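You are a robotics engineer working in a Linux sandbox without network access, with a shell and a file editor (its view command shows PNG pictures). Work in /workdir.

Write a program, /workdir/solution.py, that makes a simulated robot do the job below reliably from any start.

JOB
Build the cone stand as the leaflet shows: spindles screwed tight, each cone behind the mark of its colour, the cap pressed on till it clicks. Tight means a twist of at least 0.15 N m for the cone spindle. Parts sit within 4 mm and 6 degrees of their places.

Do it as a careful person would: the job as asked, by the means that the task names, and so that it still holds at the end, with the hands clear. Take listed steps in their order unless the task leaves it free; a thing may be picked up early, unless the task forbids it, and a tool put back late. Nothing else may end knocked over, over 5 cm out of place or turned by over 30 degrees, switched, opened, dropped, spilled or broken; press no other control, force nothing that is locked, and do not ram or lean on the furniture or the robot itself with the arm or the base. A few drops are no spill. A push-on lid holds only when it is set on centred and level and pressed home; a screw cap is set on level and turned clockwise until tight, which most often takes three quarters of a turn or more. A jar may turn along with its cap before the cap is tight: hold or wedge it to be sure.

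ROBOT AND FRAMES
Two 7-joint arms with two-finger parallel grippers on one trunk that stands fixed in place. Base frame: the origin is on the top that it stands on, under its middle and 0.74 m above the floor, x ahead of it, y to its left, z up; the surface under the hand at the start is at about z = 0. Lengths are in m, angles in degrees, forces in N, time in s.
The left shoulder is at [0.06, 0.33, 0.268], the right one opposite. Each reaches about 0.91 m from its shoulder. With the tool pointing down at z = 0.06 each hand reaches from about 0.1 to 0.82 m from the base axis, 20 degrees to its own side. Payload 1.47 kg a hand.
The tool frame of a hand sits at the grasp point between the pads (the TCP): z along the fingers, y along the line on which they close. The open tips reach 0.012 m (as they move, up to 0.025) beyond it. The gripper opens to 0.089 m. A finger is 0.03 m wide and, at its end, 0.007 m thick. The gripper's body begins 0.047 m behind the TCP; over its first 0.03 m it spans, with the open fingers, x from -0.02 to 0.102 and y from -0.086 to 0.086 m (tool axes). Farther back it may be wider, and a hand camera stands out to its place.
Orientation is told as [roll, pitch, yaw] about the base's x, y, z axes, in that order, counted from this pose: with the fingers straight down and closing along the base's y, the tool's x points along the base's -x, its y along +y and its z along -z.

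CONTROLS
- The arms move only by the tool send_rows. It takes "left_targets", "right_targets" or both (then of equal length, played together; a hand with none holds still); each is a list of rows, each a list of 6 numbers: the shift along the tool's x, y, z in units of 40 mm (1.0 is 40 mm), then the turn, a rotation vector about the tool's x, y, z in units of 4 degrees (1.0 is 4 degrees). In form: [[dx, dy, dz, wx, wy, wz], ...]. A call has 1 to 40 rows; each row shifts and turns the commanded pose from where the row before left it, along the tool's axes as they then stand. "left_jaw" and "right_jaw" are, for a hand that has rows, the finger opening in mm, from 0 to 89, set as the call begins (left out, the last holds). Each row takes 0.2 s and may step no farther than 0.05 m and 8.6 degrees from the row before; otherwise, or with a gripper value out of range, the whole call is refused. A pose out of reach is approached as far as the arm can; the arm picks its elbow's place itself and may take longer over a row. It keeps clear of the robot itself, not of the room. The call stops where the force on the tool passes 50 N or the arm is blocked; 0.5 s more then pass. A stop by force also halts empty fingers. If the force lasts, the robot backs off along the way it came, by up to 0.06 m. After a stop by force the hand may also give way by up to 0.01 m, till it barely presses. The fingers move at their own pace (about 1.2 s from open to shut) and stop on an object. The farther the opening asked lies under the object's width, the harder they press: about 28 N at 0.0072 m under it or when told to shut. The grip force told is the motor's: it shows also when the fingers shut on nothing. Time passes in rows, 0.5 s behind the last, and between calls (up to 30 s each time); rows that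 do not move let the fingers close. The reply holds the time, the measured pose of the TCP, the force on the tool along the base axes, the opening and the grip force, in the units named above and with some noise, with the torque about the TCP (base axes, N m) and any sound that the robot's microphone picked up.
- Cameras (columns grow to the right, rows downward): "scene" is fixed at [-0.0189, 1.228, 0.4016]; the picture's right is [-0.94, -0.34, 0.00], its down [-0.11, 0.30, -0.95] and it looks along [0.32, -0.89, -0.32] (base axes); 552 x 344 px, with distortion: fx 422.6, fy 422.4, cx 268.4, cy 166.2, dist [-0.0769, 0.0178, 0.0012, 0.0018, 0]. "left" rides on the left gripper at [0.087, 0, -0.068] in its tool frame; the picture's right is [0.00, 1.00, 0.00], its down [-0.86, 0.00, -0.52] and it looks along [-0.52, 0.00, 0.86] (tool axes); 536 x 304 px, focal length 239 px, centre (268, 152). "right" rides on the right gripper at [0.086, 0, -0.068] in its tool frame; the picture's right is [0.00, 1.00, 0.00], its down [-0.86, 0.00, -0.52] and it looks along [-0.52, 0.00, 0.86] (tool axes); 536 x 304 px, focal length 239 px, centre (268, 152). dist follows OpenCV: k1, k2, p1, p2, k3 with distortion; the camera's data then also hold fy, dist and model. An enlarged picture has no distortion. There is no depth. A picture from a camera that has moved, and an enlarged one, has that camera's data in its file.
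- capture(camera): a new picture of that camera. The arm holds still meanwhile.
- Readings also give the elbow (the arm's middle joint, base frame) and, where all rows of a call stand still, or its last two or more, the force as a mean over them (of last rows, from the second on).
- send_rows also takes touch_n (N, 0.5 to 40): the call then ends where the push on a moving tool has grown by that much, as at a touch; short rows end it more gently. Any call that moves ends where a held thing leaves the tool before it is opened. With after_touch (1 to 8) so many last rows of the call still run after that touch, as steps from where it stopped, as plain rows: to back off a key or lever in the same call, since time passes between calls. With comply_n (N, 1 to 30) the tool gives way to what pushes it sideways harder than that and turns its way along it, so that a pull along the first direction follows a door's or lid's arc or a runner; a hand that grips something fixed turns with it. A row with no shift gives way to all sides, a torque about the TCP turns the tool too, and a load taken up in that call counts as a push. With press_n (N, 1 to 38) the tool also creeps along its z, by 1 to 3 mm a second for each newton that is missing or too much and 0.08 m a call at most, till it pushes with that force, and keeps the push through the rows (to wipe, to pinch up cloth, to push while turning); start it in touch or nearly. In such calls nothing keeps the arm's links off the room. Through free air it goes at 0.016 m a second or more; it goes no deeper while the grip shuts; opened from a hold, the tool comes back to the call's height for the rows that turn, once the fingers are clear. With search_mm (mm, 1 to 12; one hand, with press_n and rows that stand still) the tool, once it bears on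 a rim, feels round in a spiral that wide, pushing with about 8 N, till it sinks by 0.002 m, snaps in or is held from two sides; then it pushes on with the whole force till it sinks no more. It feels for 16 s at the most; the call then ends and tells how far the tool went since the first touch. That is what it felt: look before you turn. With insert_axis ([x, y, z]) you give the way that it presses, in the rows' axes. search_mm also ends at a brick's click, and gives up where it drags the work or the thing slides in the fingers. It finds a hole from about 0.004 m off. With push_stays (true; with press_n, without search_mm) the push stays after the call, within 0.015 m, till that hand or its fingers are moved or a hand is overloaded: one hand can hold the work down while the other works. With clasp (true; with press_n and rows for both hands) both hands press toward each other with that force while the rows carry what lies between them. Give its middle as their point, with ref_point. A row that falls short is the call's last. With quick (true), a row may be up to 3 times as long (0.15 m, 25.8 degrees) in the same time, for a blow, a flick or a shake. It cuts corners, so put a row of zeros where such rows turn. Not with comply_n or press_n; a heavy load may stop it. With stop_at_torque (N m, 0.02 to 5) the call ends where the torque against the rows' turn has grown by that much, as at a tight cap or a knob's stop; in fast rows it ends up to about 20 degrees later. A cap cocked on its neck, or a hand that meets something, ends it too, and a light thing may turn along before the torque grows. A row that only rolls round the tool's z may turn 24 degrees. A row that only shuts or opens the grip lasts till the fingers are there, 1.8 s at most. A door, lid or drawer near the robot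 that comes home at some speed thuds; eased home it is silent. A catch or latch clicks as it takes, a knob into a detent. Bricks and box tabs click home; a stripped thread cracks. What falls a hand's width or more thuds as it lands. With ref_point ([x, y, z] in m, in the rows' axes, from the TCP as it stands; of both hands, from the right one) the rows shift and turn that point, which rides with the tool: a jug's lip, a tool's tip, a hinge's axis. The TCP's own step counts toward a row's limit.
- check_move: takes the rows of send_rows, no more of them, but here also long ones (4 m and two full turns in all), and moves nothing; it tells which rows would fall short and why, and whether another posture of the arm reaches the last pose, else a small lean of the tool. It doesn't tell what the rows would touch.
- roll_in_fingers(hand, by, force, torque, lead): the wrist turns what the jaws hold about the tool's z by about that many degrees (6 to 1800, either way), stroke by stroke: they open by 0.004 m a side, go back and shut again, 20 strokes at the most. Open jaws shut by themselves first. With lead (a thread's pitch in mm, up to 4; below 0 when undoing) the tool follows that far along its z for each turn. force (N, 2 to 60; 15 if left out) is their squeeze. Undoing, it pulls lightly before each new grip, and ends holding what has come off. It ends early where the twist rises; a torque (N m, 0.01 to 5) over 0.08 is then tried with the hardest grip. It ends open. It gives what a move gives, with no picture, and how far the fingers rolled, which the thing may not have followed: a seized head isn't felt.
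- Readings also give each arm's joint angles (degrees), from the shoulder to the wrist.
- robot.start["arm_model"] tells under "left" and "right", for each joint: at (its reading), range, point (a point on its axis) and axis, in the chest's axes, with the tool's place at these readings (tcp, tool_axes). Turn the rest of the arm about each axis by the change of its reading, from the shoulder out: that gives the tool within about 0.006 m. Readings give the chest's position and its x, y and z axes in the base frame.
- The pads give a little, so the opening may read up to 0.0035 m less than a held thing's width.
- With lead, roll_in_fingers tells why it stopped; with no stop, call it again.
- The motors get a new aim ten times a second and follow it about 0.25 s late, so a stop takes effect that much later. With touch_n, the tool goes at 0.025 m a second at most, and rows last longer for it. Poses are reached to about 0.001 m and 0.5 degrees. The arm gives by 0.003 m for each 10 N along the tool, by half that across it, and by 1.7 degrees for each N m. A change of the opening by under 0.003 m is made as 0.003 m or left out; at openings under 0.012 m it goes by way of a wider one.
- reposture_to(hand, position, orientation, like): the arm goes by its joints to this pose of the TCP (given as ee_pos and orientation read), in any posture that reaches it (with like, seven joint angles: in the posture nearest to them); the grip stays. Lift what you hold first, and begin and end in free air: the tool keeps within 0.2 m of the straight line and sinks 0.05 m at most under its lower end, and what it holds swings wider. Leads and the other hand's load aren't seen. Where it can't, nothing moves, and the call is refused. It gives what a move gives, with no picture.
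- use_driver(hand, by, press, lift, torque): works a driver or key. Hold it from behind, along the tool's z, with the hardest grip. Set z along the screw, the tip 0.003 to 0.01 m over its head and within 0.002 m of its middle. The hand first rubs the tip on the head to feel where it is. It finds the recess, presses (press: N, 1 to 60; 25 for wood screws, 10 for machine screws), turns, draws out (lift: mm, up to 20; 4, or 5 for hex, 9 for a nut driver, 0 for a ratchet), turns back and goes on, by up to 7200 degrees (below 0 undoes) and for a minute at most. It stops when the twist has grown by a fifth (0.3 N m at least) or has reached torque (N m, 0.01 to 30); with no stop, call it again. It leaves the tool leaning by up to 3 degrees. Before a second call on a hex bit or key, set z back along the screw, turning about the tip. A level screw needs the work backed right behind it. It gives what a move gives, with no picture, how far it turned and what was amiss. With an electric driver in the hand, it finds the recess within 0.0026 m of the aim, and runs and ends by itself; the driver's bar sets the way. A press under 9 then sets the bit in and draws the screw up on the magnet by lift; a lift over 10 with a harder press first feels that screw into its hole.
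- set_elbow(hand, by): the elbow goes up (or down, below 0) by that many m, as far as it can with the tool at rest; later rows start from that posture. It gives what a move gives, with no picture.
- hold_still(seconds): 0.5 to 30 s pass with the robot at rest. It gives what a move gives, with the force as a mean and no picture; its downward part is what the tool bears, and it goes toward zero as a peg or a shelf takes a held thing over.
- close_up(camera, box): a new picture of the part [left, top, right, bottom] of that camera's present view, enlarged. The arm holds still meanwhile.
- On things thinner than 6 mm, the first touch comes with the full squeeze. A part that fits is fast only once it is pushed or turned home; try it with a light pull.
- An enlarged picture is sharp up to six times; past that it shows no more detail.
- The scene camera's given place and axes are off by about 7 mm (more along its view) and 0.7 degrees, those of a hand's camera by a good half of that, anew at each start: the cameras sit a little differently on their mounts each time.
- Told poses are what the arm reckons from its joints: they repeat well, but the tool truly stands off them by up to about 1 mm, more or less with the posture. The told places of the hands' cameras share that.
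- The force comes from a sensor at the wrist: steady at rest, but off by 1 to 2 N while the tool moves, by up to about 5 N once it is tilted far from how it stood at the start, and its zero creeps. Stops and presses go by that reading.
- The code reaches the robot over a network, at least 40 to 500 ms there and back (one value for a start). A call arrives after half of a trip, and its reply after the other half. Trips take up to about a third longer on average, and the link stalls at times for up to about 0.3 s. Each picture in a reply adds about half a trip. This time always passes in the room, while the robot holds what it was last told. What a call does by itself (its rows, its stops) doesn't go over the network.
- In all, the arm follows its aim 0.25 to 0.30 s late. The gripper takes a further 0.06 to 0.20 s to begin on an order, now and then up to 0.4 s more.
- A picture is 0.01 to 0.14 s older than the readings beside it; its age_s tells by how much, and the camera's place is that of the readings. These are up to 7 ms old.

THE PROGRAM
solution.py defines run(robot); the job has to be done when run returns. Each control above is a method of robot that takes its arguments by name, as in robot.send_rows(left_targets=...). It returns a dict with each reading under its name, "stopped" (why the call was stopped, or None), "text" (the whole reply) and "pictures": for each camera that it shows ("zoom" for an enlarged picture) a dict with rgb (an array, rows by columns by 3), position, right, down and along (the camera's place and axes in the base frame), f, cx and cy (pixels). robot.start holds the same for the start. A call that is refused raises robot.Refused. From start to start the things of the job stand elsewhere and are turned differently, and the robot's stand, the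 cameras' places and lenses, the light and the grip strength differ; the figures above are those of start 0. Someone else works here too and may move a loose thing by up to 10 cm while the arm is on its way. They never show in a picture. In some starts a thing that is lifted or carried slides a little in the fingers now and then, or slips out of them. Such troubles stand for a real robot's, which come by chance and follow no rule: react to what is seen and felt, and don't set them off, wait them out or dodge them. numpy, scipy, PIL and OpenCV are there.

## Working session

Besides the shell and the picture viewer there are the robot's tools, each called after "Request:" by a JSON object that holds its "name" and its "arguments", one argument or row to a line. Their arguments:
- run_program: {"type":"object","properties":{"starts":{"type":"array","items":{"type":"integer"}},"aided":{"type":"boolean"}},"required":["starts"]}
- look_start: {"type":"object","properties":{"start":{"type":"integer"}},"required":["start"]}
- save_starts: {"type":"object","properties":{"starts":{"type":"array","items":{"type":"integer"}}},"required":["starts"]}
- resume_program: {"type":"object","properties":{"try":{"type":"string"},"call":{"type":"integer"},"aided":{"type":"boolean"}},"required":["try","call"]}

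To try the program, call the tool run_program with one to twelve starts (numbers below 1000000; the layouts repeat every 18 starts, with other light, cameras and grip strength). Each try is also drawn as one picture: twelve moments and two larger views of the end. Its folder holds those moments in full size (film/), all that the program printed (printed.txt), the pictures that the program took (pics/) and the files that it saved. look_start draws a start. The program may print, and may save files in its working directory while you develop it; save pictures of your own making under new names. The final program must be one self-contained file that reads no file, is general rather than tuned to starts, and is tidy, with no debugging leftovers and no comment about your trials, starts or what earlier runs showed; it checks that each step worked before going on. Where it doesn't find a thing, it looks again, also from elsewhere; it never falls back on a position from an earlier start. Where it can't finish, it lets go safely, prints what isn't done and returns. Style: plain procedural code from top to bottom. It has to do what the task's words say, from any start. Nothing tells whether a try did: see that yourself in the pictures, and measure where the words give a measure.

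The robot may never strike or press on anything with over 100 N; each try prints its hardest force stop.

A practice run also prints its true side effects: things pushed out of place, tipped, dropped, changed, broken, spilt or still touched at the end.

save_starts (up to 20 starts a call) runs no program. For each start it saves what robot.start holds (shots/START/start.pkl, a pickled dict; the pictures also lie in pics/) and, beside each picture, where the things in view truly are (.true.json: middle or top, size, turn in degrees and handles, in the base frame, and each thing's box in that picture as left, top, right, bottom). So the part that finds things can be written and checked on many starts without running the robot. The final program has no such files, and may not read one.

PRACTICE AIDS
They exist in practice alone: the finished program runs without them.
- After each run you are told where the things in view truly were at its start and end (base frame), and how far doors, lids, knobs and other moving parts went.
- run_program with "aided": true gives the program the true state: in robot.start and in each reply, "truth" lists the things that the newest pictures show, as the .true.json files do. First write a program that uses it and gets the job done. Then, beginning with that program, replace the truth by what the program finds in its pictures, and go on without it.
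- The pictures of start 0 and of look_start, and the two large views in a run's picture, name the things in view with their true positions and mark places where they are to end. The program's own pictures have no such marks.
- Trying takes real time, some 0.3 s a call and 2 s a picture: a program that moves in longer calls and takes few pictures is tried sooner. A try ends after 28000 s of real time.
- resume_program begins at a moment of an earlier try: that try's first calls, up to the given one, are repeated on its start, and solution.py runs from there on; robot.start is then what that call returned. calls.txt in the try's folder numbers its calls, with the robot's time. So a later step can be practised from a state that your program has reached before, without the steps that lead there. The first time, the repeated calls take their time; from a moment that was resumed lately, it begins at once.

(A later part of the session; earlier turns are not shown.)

```bash
cd /workdir && cat src/80_job.py
```

```text
# ---------------------------------------------------------------- putting parts in their places

def fit(carrier, height, entry):
    """What a part sits on, at which height, and how far above that it first meets it (in mm)."""
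    return SimpleNamespace(carrier=carrier, height=height / 1000, entry=entry / 1000)


FITS = {"dish": fit("base", SLAB_TOP, 24), "spindle": fit("base", 32, 12.4),
        "red cone": fit("base", 20, 107), "yellow cone": fit("base", 20, 107),
        "lower pole": fit("base", SLAB_TOP, 34), "upper pole": fit("lower pole", 122, 28),
        "bar": fit("upper pole", 140, 24), "cap": fit("upper pole", 156, 8)}
LOOK_HEIGHT = 0.045


def carrier_of(kind):
    return all_of(FITS[kind].carrier)[0]


def place_of(kind, side):
    """The pose that the part is to have, with its x axis along the base."""
    carrier = carrier_of(kind).pose
    quarter = 90 * round(heading((inv(carrier) @ state.base.pose)[:, 0]) / 90)
    return carrier @ turn(z=quarter) @ shift(side * STUD_X / 1000, 0, FITS[kind].height)


def part_at(kind, side):
    return next((thing for thing in all_of(kind) if thing.carrier and thing.side == side), None)


def loose(kind):
    return [thing for thing in all_of(kind) if not thing.carrier and not thing.lost]


def plan_fitting(thing, choices, side):
    """The best way to bring the thing to its place with one of these grasps, or None."""
    place = place_of(thing.kind, side)
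    goals = [place @ turn(z=spin) for spin in range(0, 360, GRIPS[thing.kind].spin)]
    plan = best_transfer(thing, [choice for choice in choices if choice.may_fit], goals,
                         FITS[thing.kind].entry + LOOK_HEIGHT)
    if plan:
        plan.spin = inv(place) @ plan.goal
    return plan


def make_room(kind):
    """Moves a part to an open place now if the hand could hardly come at it beside the finished stand."""
    thing = all_of(kind)[0]
    state.things.append(new_thing("finished stand", state.base.pose))
    later = [pickup for pickup in pickups(thing) if pickup.hand == state.main and pickup.cost < 6]
    state.things.pop()
    plan = not later and plan_detour(thing, pickups(thing), thing.pose)
    if plan:
        carry(thing, plan)


def ways_to_take(things, side):
    """Plans as (cost, thing, plan, preparation). One without a preparation brings the thing straight to its place."""
    options = [(thing, pickups(thing)) for thing in things]
    plans = [(plan.cost, thing, plan, None) for thing, choices in options
             for plan in [plan_fitting(thing, choices, side)] if plan]
    if all(cost > 5 for cost, *_ in plans):
        plans += [(plan.cost + 0.5 + 3 * thing.detours, thing, plan, carry) for thing, choices in options
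                  for plan in [plan_detour(thing, choices, thing.pose)] if plan]
    if all(cost > 9 for cost, *_ in plans):
        plans += [(plan.cost / 2 + 8 + 3 * thing.detours, thing, plan, shove) for thing in things if thing.detours < 6
                  for plan in [plan_shove(thing)] if plan]
    if all(cost > 14 for cost, *_ in plans):
        cones = [cone for cone in loose("red cone") + loose("yellow cone") if cone.detours < 2
                 and any(0 < norm((middle(cone) - middle(thing))[:2]) < 0.15 for thing in things)]
        plans += [(plan.cost / 2 + 12 + 3 * cone.detours, cone, plan, carry) for cone in cones
                  for plan in [plan_detour(cone, pickups(cone), cone.pose)] if plan]
    return plans


def take_part(kind, side):
    """Gets a part into the hand so that it can go to its place, setting it up anew if that is easier.

    Of two alike, one that has come to lie on something is taken first.
    """
    for hand, load in state.loads.items():
        if load:
            load.tries += 1
            plan = measure_load(hand) and load.tries < 3 and plan_fitting(load.thing, [load], side)
            if plan and plan.cost < 6 and load.thing.kind == kind:
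                return plan
            put_aside(hand)
    for _ in range(5):
        things = [thing for thing in loose(kind) if not is_on_table(thing)] or loose(kind)
        plans = ways_to_take(things, side)
        if not plans:
            for thing in things:
                thing.lost = True
            break
        _, thing, plan, preparation = min(plans, key=lambda entry: entry[0])
        if not preparation:
            pick(thing, plan.pickup)
            return plan
        preparation(thing, plan)
    raise Failed("there is no way to take the %s" % kind)


def step_aside(hand, thing):
    """Moves the hand sideways, if need be, till its load does not hide the thing."""
    load, start, options = state.loads[hand], state.aims[hand], []
    for side in (0, 0.04, -0.04, 0.08, -0.08):
        pose = start @ shift(y=side)
        angles = posture(hand, pose, joints(hand))
        if not side or (angles is not None and path_clearance(hand, angles, line_of(start, pose)) > 0.012):
            load.thing.pose = pose @ inv(load.grasp)
            options.append((min(outline(thing, blank_view(hand, pose)).share, 0.45), -abs(side), side))
    check_load(hand)
    if max(options)[2]:
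        move(hand, start @ shift(y=max(options)[2]))


def measure_carrier(hand, kind):
    """Measures anew what a part of this kind is to sit on."""
    carrier = carrier_of(kind)
    before, points = carrier.pose, features(carrier)
    if carrier is state.base:
        frame, spread = before, [0.002, 0.002, 0, 0, 0, 0.7]
    else:
        frame, spread = state.base.pose @ shift(z=0.035), [0.0005, 0.0005, 0.0005, 0.7, 0.7, 1.2]
    view = take(hand, points[points[:, 2] > points[:, 2].max() - 0.06], 0.025)
    sighting = match(carrier, view, frame, spread, [0.006, 0.006, 0, 0, 0, 0])
    measured, carrier.pose = carrier.pose, before
    if sighting.shown >= 30 and sighting.support < 0.4:
        state.base.lost = True
        raise Failed("the %s is not where it was" % carrier.kind)
    sight = camera(view)[:3, 3] - before[:3, 3]
    is_from_above = sight[2] > 0.6 * norm(sight)
    if sighting.shown >= 30 and (is_from_above or carrier is not state.base or apart(measured, before) > 0.004):
        put(carrier, measured)


def hops(hand, goal, entry):
    """Lowers the held part at its place and tells how far it got past the rim.

    Asked again, it lifts the part and tries the likeliest spot that is left. A small dip means that the hole is near.
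    """
    load = state.loads[hand]
    thing = load.thing
    spots = np.mgrid[-0.005:0.005:41j, -0.005:0.005:41j].reshape(2, -1).T
    sight = (middle(thing) - (tcp(hand) @ state.mounts[hand])[:3, 3])[:2]
    along = spots @ sight / norm(sight)
    chance = np.exp(-0.5 * ((spots ** 2).sum(1) - 0.6 * along ** 2) / 0.001 ** 2)
    if move(hand, raised(goal, entry + 0.005) @ load.grasp, 0.005, touch_n=5)["stopped"]:
        raise Failed("the %s met something above its place" % thing.kind)
    depths = []
    for _ in range(60):
        offset = spots[cv2.blur(chance.reshape(41, 41), (3, 3)).argmax()]
        height = max(thing.pose[2, 3] - goal[2, 3], entry - 0.001) + 0.002
        over = shift(*offset, height) @ goal @ load.grasp
        send(hand, [raised(state.aims[hand], max(0, (over - state.aims[hand])[2, 3])), over, over])
        lower(hand, height - entry + 0.006)
        landed = (thing.pose - goal)[:3, 3]
        if landed[2] > entry + 0.004:
            raise Failed("the %s met something above its place" % thing.kind)
        depths.append(entry - landed[2])
        yield depths[-1]
        distance = norm(spots - landed[:2], axis=1)
        chance *= 1 - 0.9 * np.exp(-(distance / 0.0007) ** 4)
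        if depths[-1] > np.median(depths) + 0.0006:
            chance *= 1 + 20 * np.exp(-(distance / 0.001) ** 4)
    raise Failed("the %s does not go into its place" % thing.kind)


def slide_home(hand, goal, entry):
    """Finds the hole or peg with the held part and lets the part down to its seat, giving way where it sticks."""
    thing = state.loads[hand].thing
    rest = steady_force(hand)
    next(sunk for sunk in hops(hand, goal, entry) if sunk > 0.004)
    for _ in range(8):
        lower(hand, max(thing.pose[2, 3] - goal[2, 3], 0) + 0.002, 4)
        if thing.pose[2, 3] - goal[2, 3] < 0.003:
            return
        push = steady_force(hand) - rest
        move(hand, shift(*np.clip(push[:2] / 3000, -0.001, 0.001), 0.001) @ tcp(hand))
    raise Failed("the %s jams above its place" % thing.kind)


def settle_in(thing, side):
    """Looks, from up to three sides, whether a part that is not in sight elsewhere sits in its place."""
    hand, kind = state.main, thing.kind
    place = place_of(kind, side)
    for pose in itertools.chain([None], itertools.islice(overlooks(hand, place[:3, 3]), 2)):
        if pose is not None:
            travel(hand, pose)
        probe = new_thing(kind, place)
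        spread = [0.001, 0.001, 0.004, 1, 1, 2 * (GRIPS[kind].spin >= 90)]
        sighting = match(probe, take(hand, features(probe)), place, spread, [0.002, 0.002, 0.008, 0, 0, 0])
        off = inv(place) @ probe.pose
        highest = 0.004 + (FITS[kind].entry if kind in ("spindle", "cap") else 0)
        if sighting.shown >= 40 and sighting.support > 0.5 and off[2, 3] < highest and lean(off) < 5:
            thing.pose, thing.carrier, thing.side, thing.lost = place, carrier_of(kind), side, False
            return True
    return False


def put_on(kind, side):
    hand, entry = state.main, FITS[kind].entry
    plan = take_part(kind, side)
    load = state.loads[hand]
    planned = plan.goal @ load.grasp
    state.tried.append(planned)
    travel(hand, raised(planned, plan.rise), plan.angles)
    if not measure_load(hand):
        raise Failed("the %s cannot be made out between the fingers" % kind)
    step_aside(hand, carrier_of(kind))
    measure_carrier(hand, kind)
    goal = place_of(kind, side) @ plan.spin
    if not is_like(goal @ load.grasp, planned, 0.008, 4):
        raise Failed("the %s has slid between the fingers, or its place has shifted" % kind)
    state.retreats[hand] = raised(goal @ load.grasp, plan.rise)
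    move_freely(hand, state.retreats[hand])
    if kind == "spindle":
        start_thread(hand, goal, entry)
    elif kind == "cap":
        push_on(hand, goal, entry)
    else:
        slide_home(hand, goal, entry)
    let_go(hand)
    load.thing.lost = True
    retreat(hand)
    if not settle_in(load.thing, side):
        raise Failed("the %s is not seen in its place" % kind)
    state.tried.pop()


# ---------------------------------------------------------------- screwing and pressing

PITCH = 0.00125
TIGHT, WELL_TIGHT = 0.15, 0.21
PULL = 30


def start_thread(hand, goal, entry):
    """Sets the held spindle over its stud, where the thread keeps it upright."""
    next(sunk for sunk in hops(hand, goal, entry) if sunk > 0.002)
    lower(hand, 0.003)


def sweep(hand, centre, room, sign):
    """How far the hand can turn that way about its own axis."""
    arm, angle = state.arms[hand], 0
    while abs(angle) < 110:
        further = angle + 10 * sign
        if (abs(joints(hand)[6] + further * arm.signs[6] * arm.tool[2, 2]) > 150
                or clearance(moved_balls(centre @ turn(z=further), hand_balls(0.03)), room) < 0.012):
            break
        angle = further
    return angle


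def roll(hand, centre, end, step, pitch=0.0, **options):
    """Turns the hand about its axis to this angle from the centre pose. Tells whether something stopped it."""
    start = rotation_vector(inv(centre) @ state.aims[hand])[2]
    poses = [centre @ turn(z=angle) @ shift(z=(angle - start) * pitch / 360)
             for angle in np.linspace(start, end, int(abs(end - start) / step) + 2)]
    return bool(send(hand, poses, **options)["stopped"])


def twist(hand, spindle):
    """The moment on the hand about the spindle's axis."""
    return state.reading[hand + "_moment"][2] + np.cross((tcp(hand) - spindle.pose)[:3, 3], force(hand))[2]


def turned_with(spindle, pose, angle):
    """The pose as it goes round clockwise with the spindle."""
    return spindle.pose @ turn(z=-angle) @ inv(spindle.pose) @ pose


def reach_for(spindle, pickup):
    """Brings the open fingers round a spindle that is on its stud."""
    hand = state.main
    state.tried.append(spindle.pose @ pickup.grasp)
    travel(hand, spindle.pose @ pickup.grasp @ shift(z=-BACK_OFF), pickup.angles)
    set_jaw(hand, pickup.opening)
    measure_carrier(hand, "spindle")
    state.retreats[hand] = tcp(hand)
    if not creep(hand, spindle.pose @ pickup.grasp, 0.005):
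        raise Failed("the fingers met something on the way to the spindle")


def shut_on(hand, spindle):
    set_jaw(hand, 0)
    if gap(hand) < 0.012:
        spindle.carrier, spindle.lost, spindle.twist = None, True, 0
        raise Failed("the spindle is not between the fingers")


def pull_tight(hand, spindle):
    """Grips the spindle and turns on in small steps. Notes the twist that two of the readings reached."""
    act("hold_still", seconds=0.5)
    rest, twists = twist(hand, spindle), [0, 0]
    shut_on(hand, spindle)
    for _ in range(PULL // 3):
        send(hand, [turned_with(spindle, state.aims[hand], 3)])
        twists = sorted(twists + [twist(hand, spindle) - rest])
        if twists[-2] > 1.6 * TIGHT:
            break
    spindle.twist = max(spindle.twist, twists[-2])


def leave(hand):
    state.tried.pop()
    state.retreats[hand] = tcp(hand) @ shift(z=-BACK_OFF)
    retreat(hand)
    measure_carrier(hand, "spindle")


def screw_down(spindle):
    """Screws the spindle down from above, stroke by stroke, and pulls it as tight as that grip can."""
    hand = state.main
    pickup = next((pickup for pickup in pickups(spindle) if pickup.tilt == 0), None)
    if not pickup:
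        raise Failed("the hand cannot come at the spindle from above")
    reach_for(spindle, pickup)
    centre, spindle.twist, is_down, pulls = spindle.pose @ pickup.grasp, 0, False, 0
    first, last = (sweep(hand, centre, surroundings(spindle)[2], sign) for sign in (-1, 1))
    for _ in range(4000 // (last - first) if last - first > PULL else 0):
        roll(hand, centre, first, 23)
        if is_down:
            pull_tight(hand, spindle)
            is_down = spindle.twist > TIGHT / 2
            pulls += is_down
        else:
            shut_on(hand, spindle)
            is_down = roll(hand, centre, last, 14, PITCH, stop_at_torque=0.1)
        set_jaw(hand, 0.028)
        if spindle.twist > WELL_TIGHT or pulls > 1:
            return leave(hand)
    raise Failed("the spindle does not screw down")


def pull_by_knurl(spindle):
    """Takes the spindle from the side at its thick end, where the fingers have more leverage, and pulls on."""
    hand = state.main
    things, _, room = surroundings(spindle)
    for pickup in sorted(grasps_by(spindle, holds_round(24, [12], 20), 56), key=lambda pickup: pickup.cost):
        way = [turned_with(spindle, spindle.pose @ pickup.grasp, angle) for angle in range(0, PULL + 1, 10)]
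        angles = [posture(hand, pose, pickup.angles) for pose in way]
        if all(a is not None and np.abs(a - pickup.angles).max() < 60 and clearance(arm_balls(hand, a), things) > 0.012
               and hand_room(pose, pickup.opening, pickup.width, room, []) > 0.002 for pose, a in zip(way, angles)):
            reach_for(spindle, pickup)
            pull_tight(hand, spindle)
            set_jaw(hand, pickup.opening)
            return leave(hand)


def tighten(spindle):
    if spindle.twist < 1.1 * TIGHT:
        screw_down(spindle)
        if spindle.twist < WELL_TIGHT:
            pull_by_knurl(spindle)
    if spindle.twist < 1.1 * TIGHT:
        raise Failed("the spindle does not get tight")
    print("The spindle is tight at %.2f N m." % spindle.twist)


def has_clicked():
    sounds = [line for line in state.reading["text"].splitlines() if line.startswith("heard")]
    return any("snap" in line or "click" in line for line in sounds)


def push_down(hand, thing, most):
    """Pushes down millimetre by millimetre, up to that force. A click marks the thing as done."""
    rest = force(hand)[2]
    for _ in range(30):
        send(hand, [raised(state.aims[hand], -0.001)])
        thing.done |= has_clicked()
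        if force(hand)[2] - rest > (min(most, 12) if thing.done else most):
            break
    send(hand, [raised(tcp(hand), 0.0005)])


def push_on(hand, goal, entry):
    """Sets the held cap on the pole's tip and pushes it as hard as the fingers hold it."""
    cap = state.loads[hand].thing
    for sunk in hops(hand, goal, entry):
        if sunk > 0.0015:
            push_down(hand, cap, 15)
            if cap.done or cap.pose[2, 3] - goal[2, 3] < entry / 2:
                return


def press_home(cap):
    """Presses on the cap with the shut fingertips till it clicks."""
    hand = state.main
    yaw = bearing(hand, middle(cap)) + 180
    over = shift(*middle(cap)[:2], top(cap) + finger_tip(0) + 0.01) @ turn(z=yaw) @ DOWN
    travel(hand, raised(over, 0.04))
    set_jaw(hand, 0)
    state.retreats[hand] = tcp(hand)
    move(hand, over, 0.005, touch_n=3)
    lower(hand, 0.009)
    push_down(hand, cap, 32)
    retreat(hand)
    if not cap.done:
        raise Failed("no click was heard")


# ---------------------------------------------------------------- the job

def begin(robot):
    vars(state).clear()
    state.robot, state.reading = robot, robot.start
    state.things, state.bulges, state.tried, state.greys = [], [], [], {}
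    state.loads, state.retreats = dict.fromkeys(HANDS), dict.fromkeys(HANDS)
    state.aims = {hand: tcp(hand) for hand in HANDS}
    state.arms = {hand: straight_arm(robot.start["arm_model"][hand], robot.start["chest position"]) for hand in HANDS}
    state.mounts = {hand: mount_of(hand, robot.start["pictures"][hand]) for hand in HANDS}
    state.lenses = {hand: new_view(hand, robot.start["pictures"][hand]) for hand in HANDS}
    state.red_side = 1


def open_steps():
    """The leaflet's steps that are not done yet, in its order."""
    steps = [("dish", -1), ("dish", 1), ("spindle", -1), ("spindle", 1), ("yellow cone", -state.red_side),
             ("red cone", state.red_side), ("lower pole", 0), ("upper pole", 0), ("bar", 0), ("cap", 0)]
    return [step for step in steps if not (part_at(*step) and part_at(*step).done)]


def recover(kind, side=None):
    """Takes the hands out of the work, and finds the base, the cones and the parts of this kind if they are lost."""
    for hand in HANDS:
        if state.retreats[hand] is not None and not state.loads[hand]:
            set_jaw(hand, max(gap(hand), 0.03))
        retreat(hand)
    for thing in [state.base] + all_of("red cone") + all_of("yellow cone") + all_of(kind):
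        may_be_in = thing.kind == kind and side is not None and not part_at(kind, side)
        if thing.lost and not (may_be_in and settle_in(thing, side)):
            find_again(thing)


def prepare(kind):
    recover(kind)
    for hand in HANDS:
        put_aside(hand)
    make_room(kind)


def do_step(kind, side):
    recover(kind, side)
    if not part_at(kind, side):
        put_on(kind, side)
    part = part_at(kind, side)
    if kind == "spindle":
        tighten(part)
    if kind == "cap" and not part.done:
        press_home(part)
    part.done = True


def persist(tries, action, *arguments):
    """Does the action, beginning anew when it fails. Tells whether it was done."""
    return any(attempt(action, *arguments) for _ in range(tries))


def inspect():
    """Looks over the stand. A part that is not seen in its place counts as not done."""
    hand = state.main
    views = [look_from(hand, pose) for pose in itertools.islice(overlooks(hand, middle(state.base)), 3)]
    for part in state.things:
        if part.carrier:
            sightings = [match_resting(new_thing(part.kind, part.pose), view, 0.004) for view in views]
            supports = [sighting.support for sighting in sightings if sighting.share > 0.3]
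            if supports and max(supports) < 0.3:
                part.carrier, part.lost, part.done = None, True, False


def stand_back(hand):
    """Lets go of what is still held and takes the hand clear of the work."""
    retreat(hand)
    put_aside(hand)
    rise(hand)
    if hand == state.main:
        park(hand)


def build():
    for _ in range(2):
        while open_steps():
            if not persist(12, do_step, *open_steps()[0]):
                return
        persist(2, inspect)
        if not open_steps():
            return


def run(robot):
    begin(robot)
    if persist(3, survey):
        for kind in ("bar", "cap"):
            persist(3, prepare, kind)
        build()
        for hand in HANDS:
            persist(3, stand_back, hand)
    for kind, side in open_steps():
        print("Not done: the %s%s." % (kind, ("", " on the second stud", " on the first stud")[side]))
```

```bash
cd /workdir && cat src/60_plan.py src/70_handle.py
```

```text
# ---------------------------------------------------------------- choosing grasps

TILTS = (0, 10, 20, 30, 37, 45, 55, 65, 75, 90, 105, 120, 135, 143, 150, 160, 170, 180)
DEPTHS = (0.011, 0.008, 0.0055, 0.003, 0.001, -0.001)


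def hold(frame, width, rank, depths=DEPTHS, margins=(0.008, 0.004)):
    """A place for the fingers on a thing: how far their tips may go past it, and the room to leave at each side."""
    return SimpleNamespace(frame=frame @ DOWN, width=width / 1000, rank=rank, depths=depths, margins=margins)


def holds_round(width, heights, spin):
    """Holds across a thing's axis, at these heights (in mm) and all round it."""
    return [hold(shift(z=height / 1000) @ turn(z=angle), width, rank)
            for rank, height in enumerate(heights) for angle in range(0, 360, spin)]


def grip(width, upright, tumbled=(), spin=20, slant=45):
    """A thing's holds when it is upright and when it has tumbled, and how far the hand may slant at it."""
    return SimpleNamespace(upright=holds_round(width, upright, spin), tumbled=holds_round(width, tumbled, spin),
                           spin=spin, slant=slant)


GRIPS = {"dish": grip(24, [10], slant=25),
         "spindle": grip(22, [73], [45, 62, 28, 10]),
         "red cone": grip(52, [132], [95, 120, 70]),
         "yellow cone": grip(52, [132], [95, 120, 70]),
         "lower pole": grip(16, [126, 138], [100, 75, 125, 50, 25, 140, 10], spin=90),
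         "upper pole": grip(16, [120], [95, 70, 120, 50], spin=90),
         "bar": grip(24, [13], spin=180, slant=25),
         "cap": grip(25, [13], [9, 6, 12])}
GRIPS["bar"].tumbled += [
    hold(shift(x / 1000, 0, 0.008) @ turn(x=side) @ turn(z=spin) @ shift(z=(across if side % 180 else 16) / 2000),
         16 if side % 180 else across, abs(x) / 30, [0.007], [0.004])
    for x, across in ((0, 24), (32, 12), (-32, 12), (58, 12), (-58, 12))
    for side in range(0, 360, 90) for spin in (0, 180)]
GRIPS["cap"].tumbled += [hold(shift(z=0.009) @ turn(x=side), 18, 5) for side in (90, -90)]
# Attitudes from which a part that has tumbled drops into a rest nearer to upright.
TIPPED = {"bar": [turn(x=45), turn(x=-45)], "cap": [turn(y=25), turn(y=112)]}
BACK_OFF = 0.085


def padded_hand(opening):
    spheres = hand_balls(opening)
    spheres[spheres[:, 3] > 0.01, 3] += 0.004
    return spheres


def hand_room(pose, opening, width, room, own):
    """The least room round the hand at a grasp or a release, and on its ways there and away."""
    opened, back = padded_hand(opening), pose @ shift(z=-BACK_OFF)
    least = min(clearance(moved_balls(pose, opened), room + own), clearance(moved_balls(pose, hand_balls(width)), room))
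    for way, obstacles in ((line_of(pose, back), room + own), (line_of(back, raised(back, 0.2), 0.02), room),
                           (line_of(pose, raised(pose, 0.2)), room)):
        if least > 0:
            least = min(least, clearance(moved_balls(way, opened), obstacles))
    return least


def stance(hand, pose, hover, things):
    """How awkward the arm is at the pose, and its joint angles at the hover before it; None if it cannot.

    A pose like one at which something has gone wrong counts as more awkward.
    """
    found = postures(hand, pose)
    if not len(found):
        return None
    cost = awkwardness(found) + np.abs(found[:, 6]) / 200
    body = moved_balls(pose, HAND_BODY[HAND_BODY[:, 2] > -0.16])
    room = things + solids([TABLE, MAST, state.arms[other(hand)].column] + state.bulges)
    for k in np.argsort(cost)[:24:3]:
        links = arm_balls(hand, found[k])
        if clearance(links, room) < 0.015 or ball_clearance(body, links[:12]) < 0.005:
            continue
        ways = [posture(hand, away, found[k]) for away in (hover, pose @ shift(z=-BACK_OFF))]
        if all(way is not None and np.abs(way - found[k]).max() < 60
               and clearance(arm_balls(hand, way), room) > 0.012 for way in ways):
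            setbacks = sum(is_like(tried, pose, 0.02, angle) for tried in state.tried for angle in (15, 50, 181))
            return SimpleNamespace(cost=cost[k] + setbacks, angles=ways[0])
    return None


def surroundings(thing):
    """The other things, the same with the robot's fixed parts, and all of that with the table."""
    things = solids([t for t in standing_things() if t is not thing])
    return things, things + solids(fixtures()), things + solids(fixtures() + [TABLE])


def crowding(pose, opening, others):
    return 3 * max(0, 1 - clearance(moved_balls(pose, padded_hand(opening)), others) / 0.012)


def grasps_by(thing, holds, steepest):
    """The ways to take the thing by these holds with the hand no more slanted than that."""
    things, others, room = surroundings(thing)
    own, found = solids([thing]), []
    for place, tilt in itertools.product(holds, {*TILTS, *np.negative(TILTS[:-1])}):
        frame = place.frame @ turn(y=tilt)
        world = thing.pose @ frame
        slant, roll = lean(world @ DOWN), np.degrees(np.arcsin(min(abs(world[2, 1]), 1)))
        if slant > steepest + 0.5 or roll > (25 if GRIPS[thing.kind].spin < 90 else 50):
            continue
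        for margin, depth in itertools.product(place.margins, place.depths):
            if depth * abs(np.sin(np.radians(tilt))) + 0.012 * abs(np.cos(np.radians(tilt))) < 0.0028:
                continue
            grasp, opening = frame @ shift(z=depth - finger_tip(place.width)), place.width + 2 * margin
            pose = thing.pose @ grasp
            if hand_room(pose, opening, place.width, room, own) < 0.0012:
                continue
            cost = slant / 30 + roll / 10 + place.rank * 0.4 + (margin < 0.008) + crowding(pose, opening, others)
            arm = stance(state.main, pose, pose @ shift(z=-BACK_OFF), things)
            if arm:
                found.append(SimpleNamespace(hand=state.main, grasp=grasp, width=place.width, opening=opening, tilt=tilt,
                                             angles=arm.angles, cost=cost + arm.cost,
                                             may_fit=thing.kind not in TIPPED or holds is GRIPS[thing.kind].upright))
            break
    return found


def pickups(thing):
    """Every way to take hold of the thing where it is, the best first."""
    spec = GRIPS[thing.kind]
    found = grasps_by(thing, spec.upright, spec.slant + lean(thing.pose)) if lean(thing.pose) < 30 else []
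    if lean(thing.pose) >= 30 or (not found and not is_on_table(thing)):
        found = grasps_by(thing, spec.tumbled, 56)
    return sorted(found, key=lambda pickup: pickup.cost)


def is_on_table(thing):
    return abs(apply(thing.pose, corners(thing))[:, 2].min()) < 0.002


def best_transfer(thing, choices, goals, rise):
    """The best of the pickups with which the thing can be set down at one of the goal poses, or None."""
    things, others, room = surroundings(thing)
    best, known = None, {}
    for pickup, goal in itertools.product(choices, goals):
        if best and pickup.cost >= best.cost:
            break
        if lean(goal) > 10 and thing.kind != "bar":
            goal = goal @ turn(z=-heading(pickup.grasp[:, 2]))
        pose = goal @ pickup.grasp
        key = (pickup.hand, pickup.opening, *(pose[:3].ravel() * 2000).round())
        if key not in known:
            known[key] = None
            if lean(pose @ DOWN) < 70 and hand_room(pose, pickup.opening, pickup.width, room, []) > 0.0012:
                known[key] = stance(pickup.hand, pose, raised(pose, rise), things)
        if known[key]:
            cost = pickup.cost + known[key].cost + crowding(pose, pickup.opening, others) + lean(pose @ DOWN) / 60
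            if not best or cost < best.cost:
                best = SimpleNamespace(pickup=pickup, goal=goal, rise=rise, angles=known[key].angles, cost=cost)
    return best


def spot_costs(thing, spots):
    """For places on the table: how poor each is, the room round it, and how far it lies beyond the kit's area."""
    others = surroundings(thing)[1]
    room = np.array([min(clearance(np.array([[*spot, 0.01, 0]]), others, 0.12) + 0.04,
                         clearance(np.array([[*spot, 0.15, 0]]), others, 0.16)) for spot in spots])
    radius = norm(spots - state.arms[state.main].shoulder[:2], axis=1)
    beyond = beyond_kit(spots)
    return (0.16 - room + np.maximum(np.abs(radius - 0.37) - 0.07, 0) + 3 * np.maximum(beyond, 0)) / 0.03, room, beyond


def open_spots(thing):
    """Bare places on the table among the kit's parts, those with most room and in easy reach first."""
    low, high = state.area.min_bound, state.area.max_bound
    spots = np.mgrid[low[0]:high[0]:0.02, low[1]:high[1]:0.02].reshape(2, -1).T
    cost, room, beyond = spot_costs(thing, spots)
    chosen = []
    for k in np.argsort(cost + norm(spots - middle(thing)[:2], axis=1) / 0.2):
        if room[k] > 0.08 and beyond[k] < 0 and all(norm(spots[k] - spot) > 0.07 for spot in chosen):
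            chosen.append(spots[k])
    return chosen[:6]


def righting_cost(thing, pose):
    """How much trouble is left till the thing, set down at this pose, stands upright."""
    further = 6 * (lean(pose) > 140)
    if thing.kind == "bar":
        return 4 + further
    things, others, _ = surroundings(thing)
    grasp = shift(*middle(new_thing(thing.kind, pose))[:2], 0.03) @ turn(z=heading(pose[:, 2])) @ DOWN @ turn(y=30)
    arm = stance(state.main, grasp, grasp @ shift(z=-BACK_OFF), things)
    return further + (arm.cost + 3 * crowding(grasp, 0.04, others) + 3 if arm else 20)


def plan_rollover(bar, choices):
    """A bar on its back is tipped onto its side on the emptied rack, where the hand has room to lean; or None."""
    goals = [raised(rack.pose, top(rack)) @ turn(z=yaw) @ on_table("bar", turn(x=angle))
             for rack in all_of("rack") for yaw in (0, 180) for angle in (128, -128)]
    plan = part_at("upper pole", 0) and best_transfer(bar, choices, goals, 0.04)
    if plan:
        plan.tips = True
    return plan


def plan_detour(thing, choices, rested):
    """A transfer to an open place from which the thing is easier to take, upright if that can be; or None."""
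    if thing.kind == "bar" and lean(rested) > 140:
        return plan_rollover(thing, choices)
    plans, others = [], surroundings(thing)[1]
    for rank, spot in enumerate(open_spots(thing)):
        for attitude, tips in [(a, False) for a in RESTS[thing.kind]] + [(a, True) for a in TIPPED.get(thing.kind, [])]:
            if lean(attitude) > lean(rested) + 30 or (tips and lean(attitude) > lean(rested) - 10):
                continue
            goals = [shift(*spot) @ turn(z=yaw) @ on_table(thing.kind, attitude) for yaw in range(0, 360, 20)]
            goals = [goal for goal in goals if clearance(body_balls(thing, goal), others) > 0.015]
            delay = 4 * (lean(rested) > 30 and abs(lean(attitude) - lean(rested)) < 20 and thing.kind in TIPPED)
            ways = [(0, goals)] if lean(attitude) < 50 else [(righting_cost(thing, goal), [goal]) for goal in goals]
            for later, some in sorted(ways, key=lambda way: way[0])[:8]:
                plan = best_transfer(thing, choices, some, 0.04)
                if plan:
                    plan.cost, plan.tips = max(plan.cost, later + delay) + 0.2 * later + 0.3 * rank, tips
                    plans.append(plan)
        if plans and rank > 1:
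            break
    return min(plans, key=lambda plan: plan.cost, default=None)


def shoving_pose(thing, along, attitude, height):
    """The pose, in this attitude, with the shut fingertips this high and just behind the thing."""
    spheres, own = hand_balls(0), solids([thing])
    turned = moved_balls(attitude, spheres)
    tip = apply(attitude, [0, 0, finger_tip(0)])
    pose = shift(*(middle(thing) - tip)[:2], height - (turned[:, 2] - turned[:, 3]).min()) @ attitude
    while clearance(moved_balls(pose, spheres), own) < 0.004:
        pose = shift(*-0.003 * along) @ pose
    return pose


def taking_cost(thing, pose):
    """How hard it would be to take the thing if it lay at this pose."""
    before, thing.pose = thing.pose, pose
    costs = [pickup.cost for pickup in pickups(thing)]
    thing.pose = before
    return min(costs + [10])


def lanes(thing):
    """Free ways for the thing along the table, as (cost, direction, length), the best first."""
    others, body = surroundings(thing)[1], body_balls(thing, thing.pose)
    squeeze = min(clearance(body, others), 0.003) - 0.003
    is_lying, found = 30 < lean(thing.pose) < 150, []
    for swing, length in itertools.product(range(0, 360, 30), (0.04, 0.06, 0.08, 0.1, 0.12)):
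        direction = heading(thing.pose[:, 2 if is_lying else 0]) + swing
        way = length * turn(z=direction)[:3, 0]
        if clearance(moved_balls(line_of(np.eye(4), shift(*way)), body), others) > squeeze:
            cost = spot_costs(thing, (middle(thing) + way)[None, :2])[0][0]
            found.append((cost + length / 0.1 + 2 * is_lying * (swing % 180 > 0), direction, length))
    return sorted(found)[:10]


def shove_along(thing, direction, length):
    """The easiest way to push the thing that far with the shut fingers; or None."""
    things, _, room = surroundings(thing)
    along, plans = turn(z=direction)[:3, 0], []
    for yaw, tilt, roll, height in itertools.product((0, 180, 90, 270), (0, 20, -20, 35, -35), (0, 20, -20, 30, -30),
                                                     (0.004, 0.015)):
        cost = np.hypot(tilt, roll) / 40 + (yaw % 180 > 0) + (height > 0.01) / 2
        if height > top(thing) - 0.007 or any(plan.cost < cost for plan in plans):
            continue
        start = shoving_pose(thing, along, turn(z=direction + yaw) @ DOWN @ turn(y=tilt) @ turn(x=roll), height)
        end = shift(*(length + 0.004) * along) @ start
        if all(hand_room(pose, 0, 0, room, []) > 0.002 for pose in line_of(start, end, 0.03)):
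            arms = [stance(state.main, pose, pose @ shift(z=-BACK_OFF), things) for pose in (start, end)]
            if all(arms):
                plans.append(SimpleNamespace(start=start, end=end, angles=arms[0].angles,
                                             cost=cost + max(arm.cost for arm in arms)))
    return min(plans, key=lambda plan: plan.cost, default=None)


def plan_shove(thing):
    """The best straight push that brings a hemmed-in thing to where it can be taken; or None."""
    best = None
    for cost, direction, length in lanes(thing):
        plan = (not best or cost < best.cost) and shove_along(thing, direction, length)
        if plan:
            plan.cost += cost + taking_cost(thing, shift(*(plan.end - plan.start)[:3, 3]) @ thing.pose) / 2
            best = min(best or plan, plan, key=lambda option: option.cost)
    return best


# ---------------------------------------------------------------- taking and setting down

def look_at(hand, thing, span):
    """Measures a resting thing anew. If it is not where it was, it counts as lost."""
    before = thing.pose
    sighting = match_resting(thing, take(hand, features(thing)), span)
    if sighting.shown < 20:
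        thing.pose = before
    elif sighting.support < 0.4:
        thing.pose, thing.lost = before, True
        raise Failed("the %s is not where it was" % thing.kind)


def pick(thing, pickup):
    """Takes hold of the thing, looking at it again on the way down, and lifts it clear."""
    hand, planned = pickup.hand, middle(thing)
    state.tried.append(thing.pose @ pickup.grasp)
    travel(hand, thing.pose @ pickup.grasp @ shift(z=-BACK_OFF), pickup.angles)
    set_jaw(hand, pickup.opening)
    if notice_changes(take(hand)):
        raise Failed("something has been moved")
    look_at(hand, thing, 0.012)
    if norm(middle(thing) - planned) > 0.005:
        state.tried.pop()
        raise Failed("the %s has shifted" % thing.kind)
    if not can_move(hand, thing.pose @ pickup.grasp):
        raise Failed("the arm cannot come at the %s that way" % thing.kind)

    state.retreats[hand] = tcp(hand)
    for back, step in ((0.045, 0.005), (0, 0.003)):
        goal = thing.pose @ pickup.grasp @ shift(z=-back)
        if not creep(hand, goal, step):
            raise Failed("the fingers met something on the way to the %s" % thing.kind)
        seen = thing.pose
        look_at(hand, thing, 0.004)
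        if not back and apart(seen, thing.pose) > 0.002:
            move(hand, thing.pose @ pickup.grasp, 0.002, touch_n=5)
    set_jaw(hand, 0)
    if abs(gap(hand) - pickup.width) > 0.006:
        set_jaw(hand, pickup.opening)
        thing.lost = True
        raise Failed("the fingers did not close on the %s" % thing.kind)

    # The pads centre the thing and square it up, all but its pitch between them.
    pads = shift(z=finger_tip(gap(hand)) - 0.008)
    off = inv(thing.pose @ pickup.grasp @ pads) @ tcp(hand) @ pads
    grasp = pickup.grasp @ pads @ shift(off[0, 3], 0, off[2, 3]) @ turn(y=rotation_vector(off)[1]) @ inv(pads)
    state.loads[hand] = SimpleNamespace(**{**vars(pickup), "grasp": grasp, "cost": 0},
                                        thing=thing, rested=thing.pose, tries=0)
    taken, state.retreats[hand] = tcp(hand), None
    if move(hand, raised(taken, 0.04), 0.005, touch_n=15)["stopped"]:
        move(hand, taken, 0.003, touch_n=15)
        let_go(hand)
        thing.lost = True
        raise Failed("the %s does not come up freely" % thing.kind)
    state.tried.pop()


def measure_load(hand):
    """Finds how the held thing sits between the fingers now. Tells whether it could be made out."""
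    load = state.loads[hand]
    thing, before = load.thing, load.thing.pose
    pads = tcp(hand) @ shift(z=finger_tip(gap(hand)) - 0.008)
    view, best = take(hand, features(thing), 0.015), None
    for spread, span in (([0.0007, 0.0002, 0.0004, 0.2, 0.6, 0.2], [0.001, 0, 0, 0, 0, 0]),
                         ([0.003, 0.0003, 0.003, 0.7, 4, 0.5], [0.006, 0, 0.006, 0, 6, 0]),
                         ([0.008, 0.0005, 0.010, 1.5, 12, 1], [0.012, 0, 0.018, 0, 20, 0])):
        thing.pose = before
        sighting = match(thing, view, pads, spread, span)
        if not best or sighting.support > best.support + 0.07:
            best = sighting
        if best.support > 0.9:
            break
    thing.pose = best.pose if best.support > 0.45 else before
    load.grasp = inv(thing.pose) @ tcp(hand)
    return best.support > 0.45


def lower(hand, by, push=3):
    """Goes down, slowly at the end, till it has come that far or pushes with that force. Tells which."""
    start = state.aims[hand]
    slow = raised(start, -max(0, by - 0.011))
    poses = line_of(start, slow, 0.003)[1:] + line_of(slow, raised(start, -by), 0.001)[1:]
    return bool(send(hand, poses, touch_n=push)["stopped"])


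def let_go(hand):
    load, state.loads[hand] = state.loads[hand], None
    set_jaw(hand, load.opening)
    state.retreats[hand] = tcp(hand) @ shift(z=-BACK_OFF)


def retreat(hand):
    """Draws the hand back from where it worked. A held thing that will not come along is let go."""
    load, pose = state.loads[hand], state.retreats[hand]
    if pose is None:
        return
    if load and move(hand, pose, 0.003, touch_n=6)["stopped"]:
        load.thing.lost = True
        let_go(hand)
    pose, state.retreats[hand] = state.retreats[hand], None
    move_freely(hand, pose, step=0.015)


def set_down(hand, plan):
    """Sets the held thing on a bare place of the table."""
    load = state.loads[hand]
    thing = load.thing
    state.tried.append(plan.goal @ load.grasp)
    travel(hand, raised(plan.goal @ load.grasp, plan.rise), plan.angles)
    state.retreats[hand] = tcp(hand)
    measure_load(hand)
    if not move(hand, raised(plan.goal @ load.grasp, 0.008), 0.004, touch_n=4)["stopped"]:
        if not lower(hand, 0.011, 2):
            lower(hand, 0.011, 2)
    thing.pose = shift(*(thing.pose - plan.goal)[:2, 3]) @ plan.goal
    thing.detours += 1
    state.tried.pop()
    let_go(hand)
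    if plan.tips:
        thing.lost = True
        move(hand, shift(*-0.022 * tcp(hand)[:2, 2]) @ state.aims[hand], 0.002, touch_n=8)
        state.retreats[hand] = tcp(hand) @ shift(z=-BACK_OFF)
    retreat(hand)
    if thing.lost:
        find_again(thing)
    else:
        look_at(hand, thing, 0.012)


def carry(thing, plan):
    pick(thing, plan.pickup)
    set_down(plan.pickup.hand, plan)


def shove(thing, plan):
    """Pushes the thing along the table with the shut fingers, and finds it again."""
    hand, planned = state.main, thing.pose
    state.tried.append(plan.start)
    travel(hand, plan.start @ shift(z=-BACK_OFF), plan.angles)
    set_jaw(hand, 0)
    look_at(hand, thing, 0.012)
    state.retreats[hand] = tcp(hand)
    start, end = (shift(*(thing.pose - planned)[:3, 3]) @ pose for pose in (plan.start, plan.end))
    if apart(start, plan.start) > 0.005 or move(hand, start, 0.004, touch_n=5)["stopped"]:
        raise Failed("the fingers cannot get behind the %s" % thing.kind)
    move(hand, end, 0.004, touch_n=6)
    thing.pose, thing.lost = shift(*(tcp(hand) - start)[:2, 3]) @ thing.pose, True
    thing.detours += 1
    state.retreats[hand] = shift(*(start - end)[:3, 3] / 10) @ tcp(hand) @ shift(z=-BACK_OFF)
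    retreat(hand)
    find_again(thing)


def put_aside(hand):
    """Frees the hand: what it holds goes to an open place or, failing that, back to where it was taken."""
    load = state.loads[hand]
    if load:
        back = SimpleNamespace(goal=load.rested, rise=0.04, angles=None, tips=False)
        set_down(hand, plan_detour(load.thing, [load], load.rested) or back)
```

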